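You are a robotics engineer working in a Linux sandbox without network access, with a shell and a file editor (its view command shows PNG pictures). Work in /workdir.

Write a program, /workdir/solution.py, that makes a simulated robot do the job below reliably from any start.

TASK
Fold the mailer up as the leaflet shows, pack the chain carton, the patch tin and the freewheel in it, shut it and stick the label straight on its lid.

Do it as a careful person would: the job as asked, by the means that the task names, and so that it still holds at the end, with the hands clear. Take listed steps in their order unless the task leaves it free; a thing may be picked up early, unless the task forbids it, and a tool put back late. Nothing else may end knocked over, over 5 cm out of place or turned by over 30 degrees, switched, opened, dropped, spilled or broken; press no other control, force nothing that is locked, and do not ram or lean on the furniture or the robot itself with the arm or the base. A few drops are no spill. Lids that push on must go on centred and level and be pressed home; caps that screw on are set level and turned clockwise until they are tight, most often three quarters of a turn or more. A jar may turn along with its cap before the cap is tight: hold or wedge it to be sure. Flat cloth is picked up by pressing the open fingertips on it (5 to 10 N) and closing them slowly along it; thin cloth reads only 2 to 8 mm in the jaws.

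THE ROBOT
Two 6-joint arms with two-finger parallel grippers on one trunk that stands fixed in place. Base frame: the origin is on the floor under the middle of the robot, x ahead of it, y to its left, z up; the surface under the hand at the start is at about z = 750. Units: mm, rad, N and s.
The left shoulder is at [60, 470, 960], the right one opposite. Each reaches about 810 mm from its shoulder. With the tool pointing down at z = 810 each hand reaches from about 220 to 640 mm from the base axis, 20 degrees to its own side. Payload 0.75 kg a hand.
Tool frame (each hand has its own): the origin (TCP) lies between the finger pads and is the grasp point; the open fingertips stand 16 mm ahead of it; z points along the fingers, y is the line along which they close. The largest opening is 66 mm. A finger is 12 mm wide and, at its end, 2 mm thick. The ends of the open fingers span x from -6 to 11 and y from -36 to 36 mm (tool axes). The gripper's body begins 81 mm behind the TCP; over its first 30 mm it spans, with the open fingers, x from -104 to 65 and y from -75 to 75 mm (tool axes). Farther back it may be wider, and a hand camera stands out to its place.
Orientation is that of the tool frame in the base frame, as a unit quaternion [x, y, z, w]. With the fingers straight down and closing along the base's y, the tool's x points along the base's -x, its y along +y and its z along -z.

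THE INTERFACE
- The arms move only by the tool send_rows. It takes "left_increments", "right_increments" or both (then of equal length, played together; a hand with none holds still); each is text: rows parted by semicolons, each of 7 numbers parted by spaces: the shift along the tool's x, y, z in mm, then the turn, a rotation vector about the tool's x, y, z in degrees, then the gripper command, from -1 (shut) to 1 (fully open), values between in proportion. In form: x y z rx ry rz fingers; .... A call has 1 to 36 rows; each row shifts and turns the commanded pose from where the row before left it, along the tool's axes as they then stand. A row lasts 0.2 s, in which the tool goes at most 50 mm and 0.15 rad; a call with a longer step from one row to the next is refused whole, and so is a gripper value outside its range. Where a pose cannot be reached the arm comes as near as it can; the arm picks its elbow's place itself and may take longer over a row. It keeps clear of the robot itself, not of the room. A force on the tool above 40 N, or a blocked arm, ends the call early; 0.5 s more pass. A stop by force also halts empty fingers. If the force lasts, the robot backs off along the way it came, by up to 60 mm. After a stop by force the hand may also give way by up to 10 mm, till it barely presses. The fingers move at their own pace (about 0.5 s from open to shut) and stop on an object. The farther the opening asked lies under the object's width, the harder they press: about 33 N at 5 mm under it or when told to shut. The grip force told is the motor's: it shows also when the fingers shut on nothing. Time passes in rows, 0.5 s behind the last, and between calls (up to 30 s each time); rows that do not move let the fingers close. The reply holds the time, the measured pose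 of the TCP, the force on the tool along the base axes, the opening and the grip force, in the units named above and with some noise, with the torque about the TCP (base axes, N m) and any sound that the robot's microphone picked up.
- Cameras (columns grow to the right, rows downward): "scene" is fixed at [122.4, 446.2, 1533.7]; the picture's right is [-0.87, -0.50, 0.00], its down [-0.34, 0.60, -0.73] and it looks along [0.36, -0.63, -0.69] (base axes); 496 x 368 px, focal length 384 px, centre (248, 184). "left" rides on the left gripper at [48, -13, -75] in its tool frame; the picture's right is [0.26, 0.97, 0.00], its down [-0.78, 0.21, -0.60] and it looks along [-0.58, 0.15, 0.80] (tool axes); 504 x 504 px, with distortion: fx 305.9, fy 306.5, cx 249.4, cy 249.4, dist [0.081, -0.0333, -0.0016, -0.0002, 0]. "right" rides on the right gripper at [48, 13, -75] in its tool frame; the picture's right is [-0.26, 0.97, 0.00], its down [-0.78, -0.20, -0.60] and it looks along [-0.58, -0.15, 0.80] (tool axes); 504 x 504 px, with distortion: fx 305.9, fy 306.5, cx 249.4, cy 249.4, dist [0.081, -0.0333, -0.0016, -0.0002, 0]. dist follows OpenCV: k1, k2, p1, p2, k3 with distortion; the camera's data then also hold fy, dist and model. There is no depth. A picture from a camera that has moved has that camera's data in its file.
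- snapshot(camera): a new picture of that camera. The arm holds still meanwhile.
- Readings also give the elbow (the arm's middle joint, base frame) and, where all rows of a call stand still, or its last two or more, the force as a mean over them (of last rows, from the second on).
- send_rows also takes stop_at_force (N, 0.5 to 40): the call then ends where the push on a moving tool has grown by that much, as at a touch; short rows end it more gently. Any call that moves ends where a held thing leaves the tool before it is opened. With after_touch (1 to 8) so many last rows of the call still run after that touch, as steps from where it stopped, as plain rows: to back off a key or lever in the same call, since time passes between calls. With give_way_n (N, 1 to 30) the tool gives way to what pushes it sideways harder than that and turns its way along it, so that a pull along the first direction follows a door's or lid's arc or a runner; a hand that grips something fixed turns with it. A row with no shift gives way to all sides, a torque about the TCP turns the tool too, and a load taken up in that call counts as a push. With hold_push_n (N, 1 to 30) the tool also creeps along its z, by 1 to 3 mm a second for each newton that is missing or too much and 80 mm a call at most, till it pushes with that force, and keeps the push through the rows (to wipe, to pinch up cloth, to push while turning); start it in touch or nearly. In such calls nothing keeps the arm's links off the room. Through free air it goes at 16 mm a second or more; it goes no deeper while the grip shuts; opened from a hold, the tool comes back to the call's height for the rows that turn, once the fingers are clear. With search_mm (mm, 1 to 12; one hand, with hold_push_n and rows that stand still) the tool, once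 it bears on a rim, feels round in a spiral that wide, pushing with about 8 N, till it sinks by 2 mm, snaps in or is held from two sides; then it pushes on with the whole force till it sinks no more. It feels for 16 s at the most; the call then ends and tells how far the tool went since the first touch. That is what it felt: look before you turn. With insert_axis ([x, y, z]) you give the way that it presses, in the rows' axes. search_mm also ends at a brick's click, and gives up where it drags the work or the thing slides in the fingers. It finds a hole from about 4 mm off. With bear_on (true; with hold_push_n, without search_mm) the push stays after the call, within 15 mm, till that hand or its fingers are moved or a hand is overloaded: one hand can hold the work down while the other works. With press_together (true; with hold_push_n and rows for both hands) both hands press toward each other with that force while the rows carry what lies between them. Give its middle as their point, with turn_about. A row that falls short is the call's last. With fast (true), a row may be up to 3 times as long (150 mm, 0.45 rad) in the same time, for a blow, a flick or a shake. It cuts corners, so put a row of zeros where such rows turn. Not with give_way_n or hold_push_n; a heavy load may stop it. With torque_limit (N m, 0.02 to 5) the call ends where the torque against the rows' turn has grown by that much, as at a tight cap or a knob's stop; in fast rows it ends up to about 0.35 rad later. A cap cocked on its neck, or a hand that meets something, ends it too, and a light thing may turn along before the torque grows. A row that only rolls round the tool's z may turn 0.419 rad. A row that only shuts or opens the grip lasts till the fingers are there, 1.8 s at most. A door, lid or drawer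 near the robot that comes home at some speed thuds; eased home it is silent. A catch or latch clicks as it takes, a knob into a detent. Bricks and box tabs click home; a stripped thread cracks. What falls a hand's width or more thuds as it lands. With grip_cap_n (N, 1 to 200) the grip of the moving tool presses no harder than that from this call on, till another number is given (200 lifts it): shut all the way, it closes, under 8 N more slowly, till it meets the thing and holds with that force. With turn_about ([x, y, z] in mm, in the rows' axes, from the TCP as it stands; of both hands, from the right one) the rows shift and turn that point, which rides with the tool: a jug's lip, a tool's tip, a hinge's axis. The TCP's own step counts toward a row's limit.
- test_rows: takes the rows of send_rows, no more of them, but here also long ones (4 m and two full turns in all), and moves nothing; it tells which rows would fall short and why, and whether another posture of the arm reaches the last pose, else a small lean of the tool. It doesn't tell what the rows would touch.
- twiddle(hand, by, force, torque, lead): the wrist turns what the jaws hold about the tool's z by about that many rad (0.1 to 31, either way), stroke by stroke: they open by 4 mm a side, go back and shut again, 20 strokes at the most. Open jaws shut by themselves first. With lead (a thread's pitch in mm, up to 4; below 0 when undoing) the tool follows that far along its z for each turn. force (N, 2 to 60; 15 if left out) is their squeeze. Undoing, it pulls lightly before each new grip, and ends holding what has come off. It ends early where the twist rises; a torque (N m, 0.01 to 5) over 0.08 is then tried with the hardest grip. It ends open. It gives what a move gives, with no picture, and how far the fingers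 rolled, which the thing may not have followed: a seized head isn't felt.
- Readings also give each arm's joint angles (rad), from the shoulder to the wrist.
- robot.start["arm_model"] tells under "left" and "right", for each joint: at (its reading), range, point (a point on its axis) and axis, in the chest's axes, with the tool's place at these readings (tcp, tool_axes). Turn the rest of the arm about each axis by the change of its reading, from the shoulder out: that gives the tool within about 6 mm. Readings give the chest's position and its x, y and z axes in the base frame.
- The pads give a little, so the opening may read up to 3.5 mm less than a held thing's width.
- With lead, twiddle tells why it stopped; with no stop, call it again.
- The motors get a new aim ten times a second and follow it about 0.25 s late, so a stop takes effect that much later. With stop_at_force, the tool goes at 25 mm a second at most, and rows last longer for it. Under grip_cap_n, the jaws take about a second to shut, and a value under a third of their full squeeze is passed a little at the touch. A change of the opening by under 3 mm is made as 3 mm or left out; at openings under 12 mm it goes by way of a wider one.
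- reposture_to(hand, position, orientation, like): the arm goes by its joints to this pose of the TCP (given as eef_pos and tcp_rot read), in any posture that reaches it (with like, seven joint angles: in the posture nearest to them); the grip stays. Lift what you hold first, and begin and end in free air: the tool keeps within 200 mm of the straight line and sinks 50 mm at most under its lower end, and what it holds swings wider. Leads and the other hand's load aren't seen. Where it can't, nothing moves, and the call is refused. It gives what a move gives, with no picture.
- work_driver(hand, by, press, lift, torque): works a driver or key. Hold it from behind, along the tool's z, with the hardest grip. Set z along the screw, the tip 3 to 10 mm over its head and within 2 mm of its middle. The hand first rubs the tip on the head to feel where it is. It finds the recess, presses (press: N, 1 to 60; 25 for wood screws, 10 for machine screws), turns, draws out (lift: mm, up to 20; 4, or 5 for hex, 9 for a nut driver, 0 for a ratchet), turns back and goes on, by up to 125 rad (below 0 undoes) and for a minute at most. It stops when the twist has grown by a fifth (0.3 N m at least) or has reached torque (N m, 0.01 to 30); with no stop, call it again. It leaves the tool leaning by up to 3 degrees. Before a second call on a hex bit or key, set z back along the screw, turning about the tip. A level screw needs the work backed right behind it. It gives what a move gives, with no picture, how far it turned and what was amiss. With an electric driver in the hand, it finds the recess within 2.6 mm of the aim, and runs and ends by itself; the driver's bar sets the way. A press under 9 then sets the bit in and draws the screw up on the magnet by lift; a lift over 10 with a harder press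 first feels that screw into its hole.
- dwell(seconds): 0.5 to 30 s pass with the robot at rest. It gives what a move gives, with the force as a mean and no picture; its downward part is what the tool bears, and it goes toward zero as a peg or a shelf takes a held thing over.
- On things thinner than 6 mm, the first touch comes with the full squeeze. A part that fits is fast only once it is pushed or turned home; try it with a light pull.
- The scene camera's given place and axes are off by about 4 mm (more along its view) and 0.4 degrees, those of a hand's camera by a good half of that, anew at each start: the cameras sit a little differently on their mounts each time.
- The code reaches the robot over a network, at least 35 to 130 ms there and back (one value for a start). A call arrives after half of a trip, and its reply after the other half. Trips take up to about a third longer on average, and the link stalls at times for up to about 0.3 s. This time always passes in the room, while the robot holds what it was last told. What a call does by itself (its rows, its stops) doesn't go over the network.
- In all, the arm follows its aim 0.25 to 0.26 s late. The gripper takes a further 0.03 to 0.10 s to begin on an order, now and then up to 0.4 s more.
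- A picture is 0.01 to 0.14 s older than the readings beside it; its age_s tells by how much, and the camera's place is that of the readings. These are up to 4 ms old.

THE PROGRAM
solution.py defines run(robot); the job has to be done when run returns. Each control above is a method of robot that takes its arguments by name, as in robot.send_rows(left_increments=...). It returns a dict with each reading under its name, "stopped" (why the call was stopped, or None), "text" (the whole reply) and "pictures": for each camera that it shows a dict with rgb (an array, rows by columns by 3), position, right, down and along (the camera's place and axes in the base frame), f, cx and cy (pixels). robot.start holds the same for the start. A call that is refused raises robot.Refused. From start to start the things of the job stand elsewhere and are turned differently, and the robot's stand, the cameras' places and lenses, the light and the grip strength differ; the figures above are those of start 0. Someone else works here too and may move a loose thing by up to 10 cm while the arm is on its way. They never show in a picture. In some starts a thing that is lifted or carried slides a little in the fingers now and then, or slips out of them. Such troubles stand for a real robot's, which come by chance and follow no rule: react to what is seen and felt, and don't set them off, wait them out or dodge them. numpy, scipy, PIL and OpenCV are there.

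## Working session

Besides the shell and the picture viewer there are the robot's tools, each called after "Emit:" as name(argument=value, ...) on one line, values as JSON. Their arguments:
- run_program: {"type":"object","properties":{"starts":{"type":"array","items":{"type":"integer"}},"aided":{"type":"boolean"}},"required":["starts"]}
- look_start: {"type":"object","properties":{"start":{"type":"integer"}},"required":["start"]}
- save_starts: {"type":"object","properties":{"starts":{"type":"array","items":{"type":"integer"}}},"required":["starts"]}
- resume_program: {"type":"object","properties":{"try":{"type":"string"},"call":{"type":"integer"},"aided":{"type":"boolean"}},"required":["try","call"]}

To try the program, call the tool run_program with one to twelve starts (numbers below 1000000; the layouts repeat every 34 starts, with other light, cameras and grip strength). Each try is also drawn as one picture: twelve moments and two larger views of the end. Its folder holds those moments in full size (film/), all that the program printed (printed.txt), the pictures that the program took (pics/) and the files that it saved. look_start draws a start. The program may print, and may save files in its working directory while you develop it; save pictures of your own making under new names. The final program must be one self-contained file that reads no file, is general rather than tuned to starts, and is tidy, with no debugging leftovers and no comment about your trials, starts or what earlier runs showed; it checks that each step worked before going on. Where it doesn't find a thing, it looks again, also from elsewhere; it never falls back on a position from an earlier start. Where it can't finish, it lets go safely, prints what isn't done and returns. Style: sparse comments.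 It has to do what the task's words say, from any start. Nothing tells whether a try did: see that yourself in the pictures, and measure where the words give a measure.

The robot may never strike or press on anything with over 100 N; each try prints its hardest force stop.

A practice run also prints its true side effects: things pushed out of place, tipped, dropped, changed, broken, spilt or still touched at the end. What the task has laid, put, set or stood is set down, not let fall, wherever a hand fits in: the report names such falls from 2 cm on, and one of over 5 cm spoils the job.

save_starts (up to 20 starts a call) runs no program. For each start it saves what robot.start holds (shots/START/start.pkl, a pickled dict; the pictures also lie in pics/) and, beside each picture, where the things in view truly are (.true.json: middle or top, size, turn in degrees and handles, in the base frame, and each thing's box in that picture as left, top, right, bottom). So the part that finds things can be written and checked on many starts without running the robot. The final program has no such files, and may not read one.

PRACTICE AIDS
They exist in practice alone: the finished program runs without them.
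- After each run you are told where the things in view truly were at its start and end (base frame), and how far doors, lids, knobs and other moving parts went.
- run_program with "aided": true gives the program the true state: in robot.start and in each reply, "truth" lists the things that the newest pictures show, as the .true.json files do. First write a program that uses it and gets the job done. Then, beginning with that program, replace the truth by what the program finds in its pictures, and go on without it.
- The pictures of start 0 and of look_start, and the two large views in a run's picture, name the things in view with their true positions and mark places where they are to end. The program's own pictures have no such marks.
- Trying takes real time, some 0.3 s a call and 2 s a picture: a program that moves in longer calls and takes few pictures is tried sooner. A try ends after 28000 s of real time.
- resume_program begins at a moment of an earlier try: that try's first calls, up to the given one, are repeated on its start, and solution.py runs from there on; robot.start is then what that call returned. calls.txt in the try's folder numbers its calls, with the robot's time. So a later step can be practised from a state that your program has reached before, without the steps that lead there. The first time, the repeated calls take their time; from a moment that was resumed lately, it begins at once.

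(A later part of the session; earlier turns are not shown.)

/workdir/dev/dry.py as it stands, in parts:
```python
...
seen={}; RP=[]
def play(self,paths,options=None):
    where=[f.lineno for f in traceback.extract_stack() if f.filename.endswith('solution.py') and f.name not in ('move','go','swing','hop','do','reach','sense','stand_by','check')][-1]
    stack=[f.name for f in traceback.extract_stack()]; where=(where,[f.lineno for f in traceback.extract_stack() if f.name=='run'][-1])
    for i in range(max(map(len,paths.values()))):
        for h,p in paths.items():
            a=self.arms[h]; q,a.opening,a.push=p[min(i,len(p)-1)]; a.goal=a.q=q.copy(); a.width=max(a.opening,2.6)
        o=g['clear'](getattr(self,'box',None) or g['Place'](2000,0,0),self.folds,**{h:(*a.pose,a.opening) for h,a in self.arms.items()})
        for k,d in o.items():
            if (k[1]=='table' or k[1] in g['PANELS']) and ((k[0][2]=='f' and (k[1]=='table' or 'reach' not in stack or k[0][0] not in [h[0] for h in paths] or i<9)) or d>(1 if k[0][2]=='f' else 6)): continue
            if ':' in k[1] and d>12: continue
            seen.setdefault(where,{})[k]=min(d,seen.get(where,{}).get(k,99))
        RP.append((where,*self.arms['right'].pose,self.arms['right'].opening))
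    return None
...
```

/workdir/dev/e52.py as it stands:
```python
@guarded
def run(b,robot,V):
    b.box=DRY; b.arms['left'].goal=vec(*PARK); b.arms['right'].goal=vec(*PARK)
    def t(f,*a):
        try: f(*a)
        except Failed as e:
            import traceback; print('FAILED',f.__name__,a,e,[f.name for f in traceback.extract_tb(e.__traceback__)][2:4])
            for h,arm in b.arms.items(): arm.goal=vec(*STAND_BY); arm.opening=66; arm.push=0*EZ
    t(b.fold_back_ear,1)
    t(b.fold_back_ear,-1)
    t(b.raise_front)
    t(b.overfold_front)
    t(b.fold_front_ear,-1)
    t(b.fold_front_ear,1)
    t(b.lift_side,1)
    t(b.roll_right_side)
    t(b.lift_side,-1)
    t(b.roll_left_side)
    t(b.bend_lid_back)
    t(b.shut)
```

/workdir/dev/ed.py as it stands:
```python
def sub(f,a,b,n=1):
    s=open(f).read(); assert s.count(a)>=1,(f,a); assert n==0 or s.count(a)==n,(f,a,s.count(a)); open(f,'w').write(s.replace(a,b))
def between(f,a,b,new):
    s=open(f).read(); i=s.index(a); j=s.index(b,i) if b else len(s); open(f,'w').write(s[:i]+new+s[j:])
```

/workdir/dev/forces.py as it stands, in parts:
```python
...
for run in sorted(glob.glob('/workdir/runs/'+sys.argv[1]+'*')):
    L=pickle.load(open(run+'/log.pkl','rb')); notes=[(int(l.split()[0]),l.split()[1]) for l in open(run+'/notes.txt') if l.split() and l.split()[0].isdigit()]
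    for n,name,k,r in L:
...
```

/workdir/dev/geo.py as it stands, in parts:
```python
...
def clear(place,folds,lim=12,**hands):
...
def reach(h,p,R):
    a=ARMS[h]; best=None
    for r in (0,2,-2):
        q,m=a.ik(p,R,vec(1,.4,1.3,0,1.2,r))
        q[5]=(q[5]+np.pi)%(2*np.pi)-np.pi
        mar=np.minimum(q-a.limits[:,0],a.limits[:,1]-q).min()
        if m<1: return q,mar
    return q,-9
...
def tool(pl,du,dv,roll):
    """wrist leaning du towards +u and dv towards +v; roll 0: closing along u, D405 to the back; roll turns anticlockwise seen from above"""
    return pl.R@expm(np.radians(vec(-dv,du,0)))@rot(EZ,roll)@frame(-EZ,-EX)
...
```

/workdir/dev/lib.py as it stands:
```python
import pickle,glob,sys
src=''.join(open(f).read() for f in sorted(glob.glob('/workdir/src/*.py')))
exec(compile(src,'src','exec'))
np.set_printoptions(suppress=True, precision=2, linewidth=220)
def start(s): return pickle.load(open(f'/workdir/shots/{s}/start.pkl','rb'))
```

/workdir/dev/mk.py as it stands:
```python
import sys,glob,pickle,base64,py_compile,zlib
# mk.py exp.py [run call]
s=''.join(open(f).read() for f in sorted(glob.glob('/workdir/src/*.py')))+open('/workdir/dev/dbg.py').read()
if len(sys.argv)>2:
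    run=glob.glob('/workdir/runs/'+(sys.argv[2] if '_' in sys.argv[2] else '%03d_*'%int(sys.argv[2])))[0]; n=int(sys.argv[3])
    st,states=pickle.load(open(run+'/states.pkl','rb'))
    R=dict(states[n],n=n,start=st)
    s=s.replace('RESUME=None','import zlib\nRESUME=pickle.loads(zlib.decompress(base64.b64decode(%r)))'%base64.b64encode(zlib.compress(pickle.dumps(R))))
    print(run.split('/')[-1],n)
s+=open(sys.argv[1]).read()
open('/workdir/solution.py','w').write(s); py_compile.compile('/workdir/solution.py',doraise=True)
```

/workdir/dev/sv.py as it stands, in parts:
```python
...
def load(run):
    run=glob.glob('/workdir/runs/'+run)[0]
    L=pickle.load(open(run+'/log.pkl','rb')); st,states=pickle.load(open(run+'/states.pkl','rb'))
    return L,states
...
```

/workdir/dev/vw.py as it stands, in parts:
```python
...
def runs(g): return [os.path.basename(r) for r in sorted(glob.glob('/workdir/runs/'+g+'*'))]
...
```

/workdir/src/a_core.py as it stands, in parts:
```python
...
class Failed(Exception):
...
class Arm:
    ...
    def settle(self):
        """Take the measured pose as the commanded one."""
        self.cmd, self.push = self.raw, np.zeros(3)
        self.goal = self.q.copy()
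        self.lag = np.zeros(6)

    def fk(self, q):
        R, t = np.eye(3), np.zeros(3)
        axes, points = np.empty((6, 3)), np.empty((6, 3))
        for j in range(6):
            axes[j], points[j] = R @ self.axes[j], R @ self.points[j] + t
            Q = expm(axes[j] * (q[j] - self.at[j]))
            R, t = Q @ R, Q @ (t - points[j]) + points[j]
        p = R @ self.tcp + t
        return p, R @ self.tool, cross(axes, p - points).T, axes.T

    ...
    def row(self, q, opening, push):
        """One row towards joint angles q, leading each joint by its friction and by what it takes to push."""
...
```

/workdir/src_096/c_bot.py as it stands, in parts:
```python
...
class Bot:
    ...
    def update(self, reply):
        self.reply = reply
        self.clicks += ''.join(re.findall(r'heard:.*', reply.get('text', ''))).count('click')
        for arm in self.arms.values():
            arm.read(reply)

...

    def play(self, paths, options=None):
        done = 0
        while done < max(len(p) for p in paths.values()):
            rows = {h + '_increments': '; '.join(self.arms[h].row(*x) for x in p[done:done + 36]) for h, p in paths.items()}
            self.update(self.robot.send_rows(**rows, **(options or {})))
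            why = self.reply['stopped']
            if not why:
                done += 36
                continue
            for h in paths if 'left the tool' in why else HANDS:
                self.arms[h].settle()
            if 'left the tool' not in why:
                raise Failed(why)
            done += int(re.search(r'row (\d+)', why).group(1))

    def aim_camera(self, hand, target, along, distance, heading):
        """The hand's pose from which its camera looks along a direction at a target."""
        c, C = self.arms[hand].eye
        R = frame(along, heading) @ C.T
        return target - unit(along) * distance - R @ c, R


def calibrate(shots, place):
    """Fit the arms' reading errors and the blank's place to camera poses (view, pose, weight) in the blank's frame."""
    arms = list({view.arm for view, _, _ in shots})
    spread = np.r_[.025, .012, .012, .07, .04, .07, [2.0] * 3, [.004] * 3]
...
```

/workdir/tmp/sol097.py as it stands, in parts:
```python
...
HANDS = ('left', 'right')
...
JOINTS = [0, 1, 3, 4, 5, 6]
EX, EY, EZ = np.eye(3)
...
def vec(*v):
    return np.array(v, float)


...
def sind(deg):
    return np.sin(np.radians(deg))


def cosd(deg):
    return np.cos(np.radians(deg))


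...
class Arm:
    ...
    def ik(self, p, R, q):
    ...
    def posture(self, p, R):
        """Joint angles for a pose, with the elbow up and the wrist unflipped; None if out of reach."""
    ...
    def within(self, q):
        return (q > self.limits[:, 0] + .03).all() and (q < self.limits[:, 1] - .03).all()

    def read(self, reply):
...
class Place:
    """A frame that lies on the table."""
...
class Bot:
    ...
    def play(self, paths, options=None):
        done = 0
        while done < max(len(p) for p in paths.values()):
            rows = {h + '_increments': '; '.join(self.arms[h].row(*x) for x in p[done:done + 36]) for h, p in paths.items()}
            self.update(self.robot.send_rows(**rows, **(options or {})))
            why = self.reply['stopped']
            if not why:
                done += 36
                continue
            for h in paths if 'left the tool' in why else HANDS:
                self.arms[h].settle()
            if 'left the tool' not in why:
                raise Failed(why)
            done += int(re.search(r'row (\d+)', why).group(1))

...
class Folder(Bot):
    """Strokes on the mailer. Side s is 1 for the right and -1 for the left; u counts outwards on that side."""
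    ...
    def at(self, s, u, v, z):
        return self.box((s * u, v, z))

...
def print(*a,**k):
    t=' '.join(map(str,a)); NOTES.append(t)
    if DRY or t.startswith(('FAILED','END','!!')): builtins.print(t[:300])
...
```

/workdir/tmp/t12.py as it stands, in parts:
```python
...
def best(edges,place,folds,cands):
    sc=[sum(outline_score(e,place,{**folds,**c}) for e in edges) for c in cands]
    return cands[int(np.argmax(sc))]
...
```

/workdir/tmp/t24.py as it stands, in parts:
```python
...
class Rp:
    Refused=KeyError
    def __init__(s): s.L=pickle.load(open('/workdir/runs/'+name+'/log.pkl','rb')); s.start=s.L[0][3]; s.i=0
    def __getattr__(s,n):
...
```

```bash
cd /workdir && cat > dev/short.py <<'E'
# short.py runglob: replies with remarks, with the next note
import sys,glob,pickle,re
for run in sorted(glob.glob('/workdir/runs/'+sys.argv[1]+'*')):
    L=pickle.load(open(run+'/log.pkl','rb')); notes=[(int(l.split()[0]),l.split()[1]) for l in open(run+'/notes.txt') if l.split() and l.split()[0].isdigit()]
    for n,name,k,r in L:
        for l in r.get('text','').split('\n'):
            if not l.startswith(('left_','right_','chest','clock','stops so')) and 'joints allow' not in l and name=='send_rows' and 'click' not in l and (len(sys.argv)>2 or 'left the tool' not in l):
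                print(run.split('start')[-1],n,next((t for m,t in notes if m>=n),'end'),max(v.count(';')+1 for a,v in k.items() if 'incr' in a),r['stopped'] and 'STOP',l.replace('out of reach, approached as far as the arm can','OOR')[:150])
E
python dev/short.py 097 | cut -c1-190; python dev/mk.py dev/e52.py; python dev/dry.py 19 346 -27 -90 | grep -i overf
```

```text
1 170 over 28 None left hand OOR: row 25 (row 25: the arm would meet the robot's body; short by 19.0 mm and 0.0 rad)
1 190 over 27 None left hand OOR: row 25 (row 25: the arm would meet the robot's body; short by 14.0 mm and 0.0 rad)
10 170 over 28 None left hand OOR: row 25 (row 25: the arm would meet the robot's body; short by 19.0 mm and 0.0 rad)
12 178 over 29 None left hand OOR: row 26 (row 26: the arm would meet the robot's body; short by 19.0 mm and 0.0 rad)
12 198 over 29 None left hand OOR: row 26 (row 26: the arm would meet the robot's body; short by 17.0 mm and 0.0 rad)
12 218 over 27 None left hand OOR: row 25 (row 25: the arm would meet the robot's body; short by 6.0 mm and 0.0 rad)
12 311 == 36 STOP stopped in row 3 (left hand): the force on the tool passed its limit at 40 N (the readings are from after the stop); the commanded pose is now the mea
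12 325 == 7 STOP stopped in row 4 (left hand): the force on the tool passed its limit at 40 N (the readings are from after the stop); the commanded pose is now the mea
13 166 over 28 None left hand OOR: row 27 (row 27: the arm would meet the robot's body; short by 6.0 mm and 0.0 rad)
17 125 == 5 None right hand OOR: row 1 (row 1: the arm would meet the robot's body; short by 5.0 mm and 0.017 rad)
17 138 == 5 None right hand OOR: row 2 (row 2: the arm would meet the robot's body; short by 5.0 mm and 0.0 rad)
17 151 == 5 None right hand OOR: row 1 (row 1: the arm would meet the robot's body; short by 4.0 mm and 0.0 rad)
17 185 == 5 None right hand OOR: row 1 (row 1: the arm would meet the robot's body; short by 6.0 mm and 0.0 rad)
17 198 == 5 None right hand OOR: row 1 (row 1: the arm would meet the robot's body; short by 3.0 mm and 0.0 rad)
17 211 == 5 None right hand OOR: row 1 (row 1: the arm would meet the robot's body; short by 6.0 mm and 0.017 rad)
17 245 == 5 None right hand OOR: row 1 (row 1: the arm would meet the robot's body; short by 4.0 mm and 0.0 rad)
17 258 == 5 None right hand OOR: row 1 (row 1: the arm would meet the robot's body; short by 6.0 mm and 0.017 rad)
17 279 closed 30 None right hand OOR: row 27 (row 27: the arm would meet the robot's body; short by 18.0 mm and 0.0 rad)
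17 280 closed 7 None right hand OOR: row 1 (row 1: the arm would meet the robot's body; short by 35.0 mm and 0.0 rad)
17 281 closed 21 None left hand OOR: row 18 (row 18: the arm would meet the robot's body; short by 24.0 mm and 0.017 rad)
17 282 closed 5 None left hand OOR: row 1 (row 1: the arm would meet the robot's body; short by 45.0 mm and 0.017 rad)
17 321 == 5 None right hand OOR: row 1 (row 1: the arm would meet the robot's body; short by 3.0 mm and 0.0 rad)
17 322 == 6 None left hand OOR: row 5 (row 5: the arm would meet the robot's body; short by 3.0 mm and 0.0 rad)
17 334 == 5 None right hand OOR: row 2 (row 2: the arm would meet the robot's body; short by 5.0 mm and 0.0 rad)
17 355 closed 30 None right hand OOR: row 27 (row 27: the arm would meet the robot's body; short by 17.0 mm and 0.0 rad)
17 356 closed 7 None right hand OOR: row 1 (row 1: the arm would meet the robot's body; short by 36.0 mm and 0.0 rad)
17 357 closed 21 None left hand OOR: row 18 (row 18: the arm would meet the robot's body; short by 23.0 mm and 0.0 rad)
17 358 closed 5 None left hand OOR: row 1 (row 1: the arm would meet the robot's body; short by 47.0 mm and 0.017 rad)
17 427 closed 30 None right hand OOR: row 27 (row 27: the arm would meet the robot's body; short by 19.0 mm and 0.0 rad)
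17 428 closed 7 None right hand OOR: row 1 (row 1: the arm would meet the robot's body; short by 39.0 mm and 0.0 rad)
17 429 closed 21 None left hand OOR: row 18 (row 18: the arm would meet the robot's body; short by 26.0 mm and 0.035 rad)
17 430 closed 5 None left hand OOR: row 1 (row 1: the arm would meet the robot's body; short by 41.0 mm and 0.017 rad)
17 465 == 5 None right hand OOR: row 3 (row 3: the arm would meet the robot's body; short by 3.0 mm and 0.0 rad)
17 499 closed 30 None right hand OOR: row 27 (row 27: the arm would meet the robot's body; short by 19.0 mm and 0.0 rad)
17 500 closed 7 None right hand OOR: row 1 (row 1: the arm would meet the robot's body; short by 37.0 mm and 0.017 rad)
17 501 closed 21 None left hand OOR: row 18 (row 18: the arm would meet the robot's body; short by 22.0 mm and 0.017 rad)
17 502 closed 5 None left hand OOR: row 1 (row 1: the arm would meet the robot's body; short by 43.0 mm and 0.017 rad)
2 449 out 17 None right hand OOR: row 12 (row 12: the arm would meet the robot's body; short by 3.0 mm and 0.0 rad)
5 248 == 9 STOP stopped in row 4 (left hand): the force on the tool passed its limit at 40 N (the readings are from after the stop); the commanded pose is now the mea
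5 272 == 7 STOP stopped in row 7 (right hand): the force on the tool passed its limit at 40 N (the readings are from after the stop); the commanded pose is now the me
9 186 over 28 None left hand OOR: row 24 (row 24: the arm would meet the robot's body; short by 3.0 mm and 0.0 rad)
9 206 over 28 None left hand OOR: row 25 (row 25: the arm would meet the robot's body; short by 5.0 mm and 0.0 rad)
9 226 over 28 None left hand OOR: row 26 (row 26: the arm would meet the robot's body; short by 15.0 mm and 0.0 rad)
DRY t(b.overfold_front) | self.do(-1, [(*pose(a), self.towar -> l:cam|r:rail 7
DRY t(b.overfold_front) | self.do(-1, [(*pose(a), 0 * EZ) fo -> l:cam|r:rail 8
DRY t(b.overfold_front) | self.check('front', 80, 1, -1, hei -> l:cam|r:rail 11
```

```bash
cd /workdir && cat dev/geo.py | head -60; python - <<'E'
exec(open('/workdir/dev/lib.py').read())
for run,n in (('1',170),('1',190),('10',170),('12',178),('12',198),('12',218),('13',166),('9',186),('9',206),('9',226),('8',170),('2',449),('17',279),('17',281),('17',125)):
    L=pickle.load(open('/workdir/runs/097_start%s/log.pkl'%run,'rb')); r=L[n][3]; o=''
    for h in HANDS:
        R=Rot.from_quat(r[h+'_tcp_rot']).as_matrix(); o+=' %s %s z%s y%s'%(h[0],np.round(r[h+'_eef_pos']).astype(int),R[:,2].round(2),R[:,1].round(1))
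    print(run,n,o,np.array(r['left_joint angles'])[JOINTS].round(1))
E
```

```text
# offline clearance checker and schematic renderer
exec(open('/workdir/dev/lib.py').read())
import mujoco, itertools
from scipy.spatial import ConvexHull
def box(x,y,z): return np.array(list(itertools.product(x,y,z)),float)
def finger(s):
    P=[]
    for d,x0,x1,y0,y1 in ((0,0,9.5,0,2),(16,-6,15,1,7.5),(60,-23,30,5,25),(66,-25,32,6,26),(90,-20,25,8,28)):
        P+=[(x-4.7,s*y,-d) for x in (x0,x1) for y in (y0,y1)]
    return np.array(P,float)
G={'f+':finger(1),'f-':finger(-1),'rail':box((-25,21),(-76,76),(-90,-117)),'cam':box((42,64),(-16,28),(-88,-112)),
   'd405':box((-120,-70),(-23,23),(-110,-157)),'mount':box((-80,30),(-25,25),(-125,-160)),'body':box((-32,28),(-38,38),(-117,-215)),'wrist':box((-30,25),(-32,32),(-215,-290))}
def hull(P): return P[ConvexHull(P).vertices]
PV={n:hull(np.array([(u,v,z) for u,v in p[3] for z in (0,CARD)])) for n,p in PANELS.items()}
FIX={'slab':box((-200,178),(-700,700),(600,838)),'table':box((100,900),(-700,400),(700,750))}
MESH={**{h[0]+':'+n:(P*[1,-1 if h=='left' and n=='cam' else 1,1]) for h in HANDS for n,P in G.items()},**PV,**FIX}
names=list(MESH)
xml='<mujoco><asset>'+''.join('<mesh name="m%d" vertex="%s"/>'%(i,' '.join('%.5f'%x for x in (MESH[n]/1000).ravel())) for i,n in enumerate(names))+'</asset><worldbody>'+''.join('<body mocap="true"><geom type="mesh" mesh="m%d"/></body>'%i for i in range(len(names)))+'</worldbody></mujoco>'
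M=mujoco.MjModel.from_xml_string(xml); Dd=mujoco.MjData(M)
def poses(place,folds,**hands):
    T={n:(np.zeros(3),np.eye(3)) for n in FIX}
    fr=panel_frames(place,folds); T.update({n:fr[n] for n in PANELS})
    for h,(p,R,w) in hands.items():
        for n in G: T[h[0]+':'+n]=(p+R[:,1]*w/2*{'f+':1,'f-':-1}.get(n,0),R)
    return T
EQ={n:ConvexHull(P).equations for n,P in MESH.items()}
def sat(a,c,T):
    f=lambda a,c:((((MESH[c]@T[c][1].T+T[c][0]-T[a][0])@T[a][1])@EQ[a][:,:3].T).min(0)+EQ[a][:,3]).max()
    return max(f(a,c),f(c,a))
def clear(place,folds,lim=12,**hands):
    T=poses(place,folds,**hands)
    for n,(t,R) in T.items():
        i=names.index(n); Dd.mocap_pos[i]=t/1000; Dd.mocap_quat[i]=Rot.from_matrix(R).as_quat()[[3,0,1,2]]
    mujoco.mj_kinematics(M,Dd); out={}
    for a in T:
        if ':' not in a: continue
        for c in T:
            if ':' in c and c[0]<=a[0]: continue
            d=mujoco.mj_geomDistance(M,Dd,names.index(a),names.index(c),.05,None)*1000
            if abs(d)<1e-3: d=sat(a,c,T)
            if d<(3 if c=='slab' else lim+10*(':' in c)): out[a,c]=d
    return out
def fmt(o): return ' '.join('%s|%s %.0f'%(a,c,d) for (a,c),d in sorted(o.items(),key=lambda x:x[1]))
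def draw(place,folds,az=0,el=30,size=420,span=520,centre=(0,20,70),**hands):
    T=poses(place,folds,**hands); a,e=np.radians(az),np.radians(el)
    al=place.R@vec(-np.sin(a)*np.cos(e),np.cos(a)*np.cos(e),-np.sin(e)); ri=place.R@vec(np.cos(a),np.sin(a),0); C=np.column_stack([ri,np.cross(al,ri),al])
    img=np.full((size,size,3),255,np.uint8); Z=np.full((size,size),1e9); yy,xx=np.mgrid[:size,:size]; ID=np.zeros((size,size),int); k=0
    for n,(t,R) in T.items():
        if n in FIX: continue
        P=((MESH[n]@R.T+t-place(centre))@C)*size/span+[size/2,size/2,0]; H=ConvexHull(P); k+=1
        col=vec(110,170,210) if n in PANELS else vec(220,140,120) if n[0]=='l' else vec(120,190,120)
        for s,q in zip(H.simplices,H.equations):
            if q[2]>-1e-4: continue
            m=np.zeros((size,size),np.uint8); cv2.fillConvexPoly(m,np.round(P[s,:2]*16).astype(np.int32),1,8,4)
            z=np.clip(-(q[0]*xx+q[1]*yy+q[3])/q[2],P[s,2].min(),P[s,2].max()); m=(m>0)&(z<Z); Z[m]=z[m]; ID[m]=k; img[m]=col*(.65+.35*abs(q[:3]@unit((.3,.5,.8))))
    img[(ID!=np.roll(ID,1,0))|(ID!=np.roll(ID,1,1))]=0
    return img
def lean(h,p,tilt,roll=0):
    out=unit((p-vec(60,-470*SIDE[h],0))*[1,1,0]); z=np.sin(np.radians(tilt))*out-np.cos(np.radians(tilt))*EZ
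    return frame(z,np.cross(EZ,out))@rot(EZ,roll*SIDE[h])
1 170  l [216 -29 841] z[-0.28 -0.23 -0.93] y[-1.   0.1  0.3] r [368 -74 768] z[-0.16  0.41 -0.9 ] y[ 0.9 -0.3 -0.3] [1.1 0.7 1.4 0.4 1.  2.4]
1 190  l [219 -28 823] z[-0.28 -0.23 -0.93] y[-1.   0.1  0.3] r [367 -76 768] z[-0.16  0.41 -0.9 ] y[ 0.9 -0.3 -0.3] [1.1 0.7 1.4 0.4 1.  2.4]
10 170  l [218 -26 838] z[-0.28 -0.24 -0.93] y[-1.   0.   0.3] r [372 -66 772] z[-0.14  0.43 -0.89] y[ 0.9 -0.2 -0.3] [1.1 0.7 1.4 0.4 1.  2.5]
12 178  l [196 -25 841] z[-0.28 -0.26 -0.92] y[-1.  -0.   0.3] r [353 -62 774] z[-0.18  0.43 -0.88] y[ 0.9 -0.3 -0.3] [1.2 0.6 1.5 0.4 1.  2.5]
12 198  l [198 -23 841] z[-0.27 -0.26 -0.93] y[-1.  -0.   0.3] r [355 -58 774] z[-0.18  0.44 -0.88] y[ 0.9 -0.3 -0.3] [1.2 0.6 1.5 0.4 1.  2.5]
12 218  l [220 -19 819] z[-0.25 -0.32 -0.91] y[-1.  -0.   0.3] r [358 -61 774] z[-0.17  0.44 -0.88] y[ 0.9 -0.3 -0.3] [1.1 0.6 1.5 0.5 0.9 2.4]
13 166  l [221 -21 788] z[-0.31 -0.25 -0.92] y[-1.   0.1  0.3] r [366 -69 766] z[-0.15  0.4  -0.9 ] y[ 0.9 -0.3 -0.3] [1.1 0.7 1.4 0.5 0.9 2.3]
9 186  l [217 -30 841] z[-0.27 -0.26 -0.93] y[-1.   0.1  0.2] r [374 -73 770] z[-0.15  0.43 -0.89] y[ 0.9 -0.3 -0.3] [1.1 0.6 1.4 0.4 1.  2.4]
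9 206  l [218 -28 826] z[-0.25 -0.26 -0.93] y[-1.   0.1  0.2] r [375 -71 770] z[-0.14  0.43 -0.89] y[ 0.9 -0.3 -0.3] [1.1 0.7 1.4 0.4 1.  2.4]
9 226  l [220 -26 815] z[-0.26 -0.25 -0.93] y[-1.   0.1  0.2] r [374 -72 770] z[-0.14  0.43 -0.89] y[ 0.9 -0.3 -0.3] [1.1 0.7 1.4 0.4 1.  2.4]
8 170  l [225 -24 785] z[-0.31 -0.26 -0.92] y[-0.9  0.   0.3] r [375 -66 766] z[-0.13  0.42 -0.9 ] y[ 0.9 -0.3 -0.3] [1.1 0.8 1.4 0.5 0.9 2.4]
2 449  l [391 -32 839] z[-0.25 -0.66 -0.71] y[ 1.  -0.1 -0.2] r [299 -52 833] z[ 0.82  0.15 -0.55] y[ 0.6 -0.   0.8] [ 0.8  0.8  1.2  0.9  1.  -1.3]
17 279  l [356 260 928] z[-0.37 -0.53 -0.76] y[ 0.8  0.2 -0.6] r [193 -48 838] z[-0.18  0.56 -0.81] y[ 0.9 -0.3 -0.4] [ 0.3  0.2  1.9  0.7  1.3 -1.2]
17 281  l [191 112 842] z[ 0.04 -0.12 -0.99] y[ 0.2 -1.   0.1] r [192 -48 823] z[-0.18  0.55 -0.81] y[ 0.9 -0.3 -0.4] [ 1.2  0.2  2.   0.   0.7 -1.8]
17 125  l [257 110 765] z[-0.03 -0.4  -0.92] y[-0.8 -0.5  0.3] r [ 258 -162  778] z[ 0.01  0.41 -0.91] y[ 0.7 -0.6 -0.3] [0.9 0.5 2.1 0.9 0.4 2.3]
```

```bash
cd /workdir && cat > tmp/p.py <<'E'
exec(open('dev/ed.py').read())
# dry model: the keep-clear takes the fingers as open
sub('dev/geo.py','''            if d<(3 if c=='slab' else lim+10*(':' in c)): out[a,c]=d
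    return out''','''            if d<(3 if c=='slab' else lim+10*(':' in c)): out[a,c]=d
    if any(w<66 for p,R,w in hands.values()):
        out.update({k:d for k,d in clear(place,folds,lim,**{h:(p,R,66) for h,(p,R,w) in hands.items()}).items() if k[1]=='slab'})
    return out''')
sub('dev/geo.py',"d<(3 if c=='slab'","d<(6 if c=='slab'")
sub('src/a_core.py','''    def fk(self, q):''','''    def stall(self):
        """Take it that the command has stopped short where the arm is."""
        self.goal = self.q.copy()
        self.cmd = self.fk(self.q - self.lag)[:2]

    def fk(self, q):''')
between('src/c_bot.py','    def play(self','    def aim_camera','''    def play(self, paths, options=None):
        """Send the rows. After a jolt on a hand that only holds, or a row that falls a little short, the rest still runs."""
        holding = {h: (arm.goal, arm.opening, arm.push) for h, arm in self.arms.items() if h not in paths}
        while any(paths.values()):
            rows = {h + '_increments': '; '.join(self.arms[h].row(*x) for x in p[:36]) for h, p in paths.items()}
            self.update(self.robot.send_rows(**rows, **(options or {})))
            why, done = self.reply['stopped'], 36
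            short = re.search(r'out of reach.*?row (\\d+).*?short by ([\\d.]+)', self.reply.get('text', ''))
            if why:
                for h in paths if 'left the tool' in why else HANDS:
                    self.arms[h].settle()
                jolted = [h for h in holding if '(%s hand): the force' % h in why]
                if not jolted and 'left the tool' not in why:
                    raise Failed(why)
                done = int(re.search(r'row (\\d+)', why).group(1)) - len(jolted)
                paths = {**paths, **{h: [holding.pop(h)] * max(map(len, paths.values())) for h in jolted}}
            elif short:
                for h in paths:
                    self.arms[h].stall()
                if float(short.group(2)) > 6:
                    raise Failed('a hand is stopped short of its aim')
                done = int(short.group(1))
            paths = {h: p[done:] for h, p in paths.items()}

''')
E
python tmp/p.py; python dev/mk.py dev/e52.py; python dev/dry.py 19 327 -25 -90 | cut -c1-150
```

```text
DRY t(b.fold_back_ear,1) | self.reach(s, (p + 12 * EZ, self.t -> l:cam|r:rail 10
DRY t(b.fold_back_ear,-1) | self.reach(s, (p + 12 * EZ, self.t -> l:rail|r:cam 11
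DRY t(b.raise_front) | self.do(-1, [(*self.on_ear(-1, FRO -> l:f-|slab 3
DRY t(b.overfold_front) | self.reach(-1, pose(start, 16), 10 -> l:f+|slab -20 l:rail|slab 4
DRY t(b.overfold_front) | self.do(-1, [(*pose(a), self.towar -> l:f+|slab -15 l:rail|slab -12 l:cam|r:rail 7
DRY t(b.overfold_front) | self.do(-1, [(*pose(a), 0 * EZ) fo -> l:cam|r:rail 8
DRY t(b.overfold_front) | self.check('front', 80, 1, -1, hei -> l:cam|r:rail 11
DRY t(b.roll_right_side) | self.do(s, [(p,), (None, None, Non -> r:d405|slab 4 r:rail|right inner 4
DRY t(b.roll_right_side) | self.do(-1, [(*self.about_back(gri -> r:d405|slab 4 r:rail|right inner 4 l:rail|r:rail 11
DRY t(b.roll_right_side) | self.do(1, [(None, None, None, 0 * -> r:d405|slab -4 l:cam|left wing 1 l:cam|lid 2
DRY t(b.roll_right_side) | self.check('back', 72, 1, also=['r -> l:cam|left wing 1 l:cam|lid 2
DRY t(b.roll_right_side) | self.do(-1, [firm], rest=2) -> l:cam|left wing 4 l:cam|lid 5
DRY t(b.roll_right_side) | self.reach(s, (self.at(s, 90, -30, -> l:cam|left wing -1 l:cam|lid 0
DRY t(b.roll_right_side) | self.do(-1, [(p - 50 * R[:, 2],),  -> l:cam|left wing 3 l:cam|lid 3
DRY t(b.shut) | self.do(s, [(*self.side_grip(s, 'l -> l:rail|left wing -1
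```

```bash
cd /workdir && cat > tmp/t25.py <<'E'
exec(open('/workdir/dev/geo.py').read())
S=start(19)
class R0: start=S
b=Folder(R0)
def test(x,roll0,out0,back0,holder,w0=50,upto=90,verbose=False,u=-9):
    b.box=Place(x,-25,-np.pi/2); worst={}; arm=b.arms['left']; q=None; Q=[]
    hp=(b.at(1,holder[0],holder[1],5),b.tool(1,*holder[2]),0)
    def pose(wall, off=0):
        if wall < 90: v, z = -63 * cosd(wall) - np.interp(wall, (55, 90), (20, 3)), 63 * sind(wall) - 26
        else: v, z = -43 * cosd(wall) - 3 * sind(wall), 1.3 + 43 * sind(wall) - 3 * cosd(wall)
        return b.at(-1, u, v - 56.5 - off, z), b.tool(-1, *(np.interp(wall, (60, upto), x) for x in ((out0, 31), (back0, 12), (roll0,-89)))), 0
    p,R,_=pose(w0,16)
    seq=[((p+EZ*h,R,0),w0,True) for h in (78,60,40,20,0)]+[(pose(a),a,False) for a in np.linspace(w0,156,25)]
    for P,a,free in seq:
        q=arm.posture(*P[:2]) if q is None else arm.ik(*P[:2],q)[0]
        if q is None or not arm.within(q): return 'unreach %s'%q
        Q.append(q)
        f={'front':a,'left back ear':102,'right back ear':102,'left front ear':-8}
        for k,d in clear(b.box,f,left=P,right=hp).items():
            if k[0][2]=='f' and k[1] in ('base','table','front') and not (free and k[1]=='front'): continue
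            if d<worst.get(k,(99,))[0]: worst[k]=d,int(a)
    Q=np.array(Q)
    return ' '.join('%s|%s %.0f@%d'%(*k,*d) for k,d in sorted(worst.items(),key=lambda x:x[1])[:4])+' q %s..%s'%(Q.min(0)[3:].round(1),Q.max(0)[3:].round(1))
H0=(32,24,(25,8,-112)); H1=(50,26,(30,8,-112))
print('old',test(346,-89,16,19,H0)); print('old H1',test(346,-89,16,19,H1))
for roll in (0,-180):
  for out,back in ((16,0),(25,0),(16,10),(10,-10),(25,10),(16,19)):
    print(roll,out,back,test(324,roll,out,back,H1))
E
python tmp/t25.py
```

```text
old l:f+|slab -1@50 l:f-|front 4@50 l:rail|slab 5@50 l:cam|r:rail 7@76 q [0.5 0.7 1.9]..[0.8 1.1 2.4]
old H1 l:f+|slab -1@50 r:f+|right back ear 1@50 l:f-|front 4@50 l:rail|slab 5@50 q [0.5 0.7 1.9]..[0.8 1.1 2.4]
0 16 0 l:f+|slab -14@50 l:f-|slab -11@50 l:rail|slab -0@50 r:f+|right back ear 1@50 q [0.1 0.6 1.1]..[0.8 0.8 2. ]
0 25 0 l:f+|slab -14@50 l:f-|slab -10@50 l:rail|slab -8@50 r:f+|right back ear 1@50 q [0.2 0.4 0.9]..[0.8 0.7 2. ]
0 16 10 l:f+|slab -4@50 l:f-|slab -2@50 r:f+|right back ear 1@50 l:f+|front 9@50 q [0.3 0.7 0.9]..[0.8 0.9 2. ]
0 10 -10 l:f+|slab -25@50 l:f-|slab -23@50 r:f+|right back ear 1@50 l:rail|slab 5@50 q [-0.2  0.6  1.4]..[0.8 0.9 2. ]
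0 25 10 l:f+|slab -5@50 l:f-|slab -1@50 r:f+|right back ear 1@50 l:rail|slab 5@50 q [0.5 0.6 0.7]..[0.8 0.7 2. ]
0 16 19 r:f+|right back ear 1@50 l:f+|front 2@50 l:f-|front 5@50 l:f+|slab 6@50 q [0.5 0.7 0.8]..[0.8 1.1 2. ]
-180 16 0 unreach [ 1.11  0.63  1.61  0.51  0.62 -3.28]
-180 25 0 unreach [ 1.13  0.61  1.69  0.58  0.51 -3.12]
-180 16 10 unreach [ 1.1   0.66  1.55  0.52  0.73 -3.04]
-180 10 -10 unreach [ 1.15  0.63  1.6   0.33  0.6  -3.11]
-180 25 10 unreach [ 1.09  0.64  1.64  0.69  0.63 -3.21]
-180 16 19 unreach [ 1.07  0.7   1.51  0.6   0.82 -3.1 ]
```

```bash
cd /workdir && cat >> tmp/t25.py <<'E'
print()
for x in (324,350,360):
  for out,back,upto in ((16,19,90),(16,17,100),(20,19,100)):
    print(x,out,back,upto,test(x,0,out,back,H0,upto=upto))
print(test(324,0,16,19,H0,w0=44),'\n',test(324,0,16,19,H0,w0=70))
E
sed -i 's/^for roll in (0,-180):/for roll in ():/' tmp/t25.py; python tmp/t25.py | tail -11; grep -hE "== .*FW(4|5|6)[0-9] " runs/09[67]*/notes.txt | grep -oE "FW[0-9]+" | sort | uniq -c
```

```text
324 16 19 90 l:rail|r:rail -9@67 l:f+|front 2@50 l:f-|front 5@50 l:f+|slab 6@50 q [0.5 0.7 0.8]..[0.8 1.1 2. ]
324 16 17 100 l:rail|r:rail -6@72 l:f+|slab 4@50 l:f+|front 4@50 l:f-|front 7@50 q [0.5 0.7 0.8]..[0.8 1.  2. ]
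324 20 19 100 l:rail|r:rail -5@67 l:f+|front 1@50 l:f+|slab 5@50 l:f-|front 5@50 q [0.5 0.7 0.7]..[0.8 1.  2. ]
350 16 19 90 l:rail|r:rail -9@67 l:f+|front 2@50 l:f-|front 5@50 l:d405|r:cam 7@58 q [0.5 0.7 0.8]..[0.8 1.1 2. ]
350 16 17 100 l:rail|r:rail -6@72 l:f+|front 4@50 l:f-|front 7@50 l:d405|r:cam 7@58 q [0.4 0.7 0.8]..[0.7 1.1 2. ]
350 20 19 100 l:rail|r:rail -5@67 l:f+|front 1@50 l:f-|front 5@50 r:f+|right back ear 9@50 q [0.5 0.7 0.7]..[0.7 1.  2. ]
360 16 19 90 l:rail|r:rail -9@67 l:f+|front 2@50 l:f-|front 5@50 l:d405|r:cam 7@58 q [0.5 0.7 0.8]..[0.8 1.1 2. ]
360 16 17 100 l:rail|r:rail -6@72 l:f+|front 4@50 l:f-|front 7@50 l:d405|r:cam 7@58 q [0.4 0.8 0.8]..[0.7 1.1 2. ]
360 20 19 100 l:rail|r:rail -5@67 l:f+|front 1@50 l:f-|front 5@50 r:f+|right back ear 9@50 q [0.5 0.8 0.7]..[0.7 1.  2. ]
l:rail|r:rail -9@67 l:f+|slab 1@44 l:f+|front 2@44 l:f-|slab 5@44 q [0.5 0.7 0.8]..[0.8 1.  2. ] 
 l:rail|r:rail -5@70 l:f-|front -4@70 l:f+|front 2@70 l:f+|slab 5@70 q [0.5 0.7 1.2]..[0.8 1.  2. ]
     11 FW50
      1 FW68
```

```bash
cd /workdir && cat > tmp/t26.py <<'E'
exec(open('/workdir/dev/geo.py').read())
S=start(19)
class R0: start=S
b=Folder(R0)
def test(x,par,w0=50,n=12):
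    hu,hv,ho,hb,hr,out0,back0,upto,r0=par
    b.box=Place(x,-25,-np.pi/2); worst={}
    hp=(b.at(1,hu,hv,5),b.tool(1,ho,hb,hr),0)
    def pose(wall, off=0):
        if wall < 90: v, z = -63 * cosd(wall) - np.interp(wall, (55, 90), (20, 3)), 63 * sind(wall) - 26
        else: v, z = -43 * cosd(wall) - 3 * sind(wall), 1.3 + 43 * sind(wall) - 3 * cosd(wall)
        return b.at(-1, -9, v - 56.5 - off, z), b.tool(-1, *(np.interp(wall, (60, upto), x) for x in ((out0, 31), (back0, 12), (r0,-89)))), 0
    p,R,_=pose(w0,16)
    seq=[((p+EZ*h,R,0),w0,True) for h in (40,0)]+[(pose(a),a,False) for a in np.r_[np.linspace(58,100,n),120,140,156]]
    for P,a,free in seq:
        f={'front':a,'left back ear':102,'right back ear':102,'left front ear':-8}
        for k,d in clear(b.box,f,left=P,right=hp).items():
            if k[0][2]=='f' and k[1] in ('base','table','front') and k[0][0]=='l': continue
            if k[0][2]=='f' and k[1] in ('base','table'): continue
            if d<worst.get(k,(99,))[0]: worst[k]=d,int(a)
    return min([d+(8 if k[1]=='slab' else 0 if ':' in k[1] else 5) for k,(d,a) in worst.items()]+[22]),' '.join('%s|%s %.0f@%d'%(*k,*d) for k,d in sorted(worst.items(),key=lambda x:x[1])[:5])
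rng=np.random.default_rng(0); best=vec(40,24,30,8,-112,20,19,100,0); sb=test(324,best,n=7)[0]
lo,hi=vec(20,0,15,0,-135,10,17,85,-25),vec(62,32,38,20,-80,28,21,110,20)
import time; t=time.time()
while time.time()-t<200:
    c=np.round(np.clip(best+rng.normal(size=9)*(hi-lo)*.2*(rng.random(9)<.4),lo,hi)); s=test(324,c,n=7)[0]
    if s>sb: best,sb=c,s
print(best,test(324,best)); print(b.arms['right'].posture(b.at(1,*best[:2],5),b.tool(1,*best[2:5])))
E
python tmp/t26.py
```

```text
[ 62.  26.  27.   0. -80.  22.  20.  95.   5.] (22, '')
[0.77 0.58 1.88 0.8  0.47 1.48]
```

```bash
cd /workdir && sed -i 's/+\[22\]),/+[16])-hu\/6,/; s/best=vec(40,24,30,8,-112,20,19,100,0)/best=vec(55,26,27,0,-80,22,20,95,5)/; s/t<200/t<120/; s/vec(20,0,15,0,-135,10,17,85,-25),vec(62,32,38,20,-80,28,21,110,20)/vec(20,0,15,0,-135,10,17,85,-25),vec(62,32,34,20,-70,26,21,110,20)/' tmp/t26.py && python tmp/t26.py
```

```text
[ 55.  26.  25.   0. -85.  23.  19.  97.   5.] (np.float64(6.699204991349227), 'r:f+|right back ear 11@50 r:f-|front 11@156 l:rail|r:cam 16@73 l:cam|r:cam 16@156')
[0.79 0.59 1.83 0.68 0.49 1.7 ]
```

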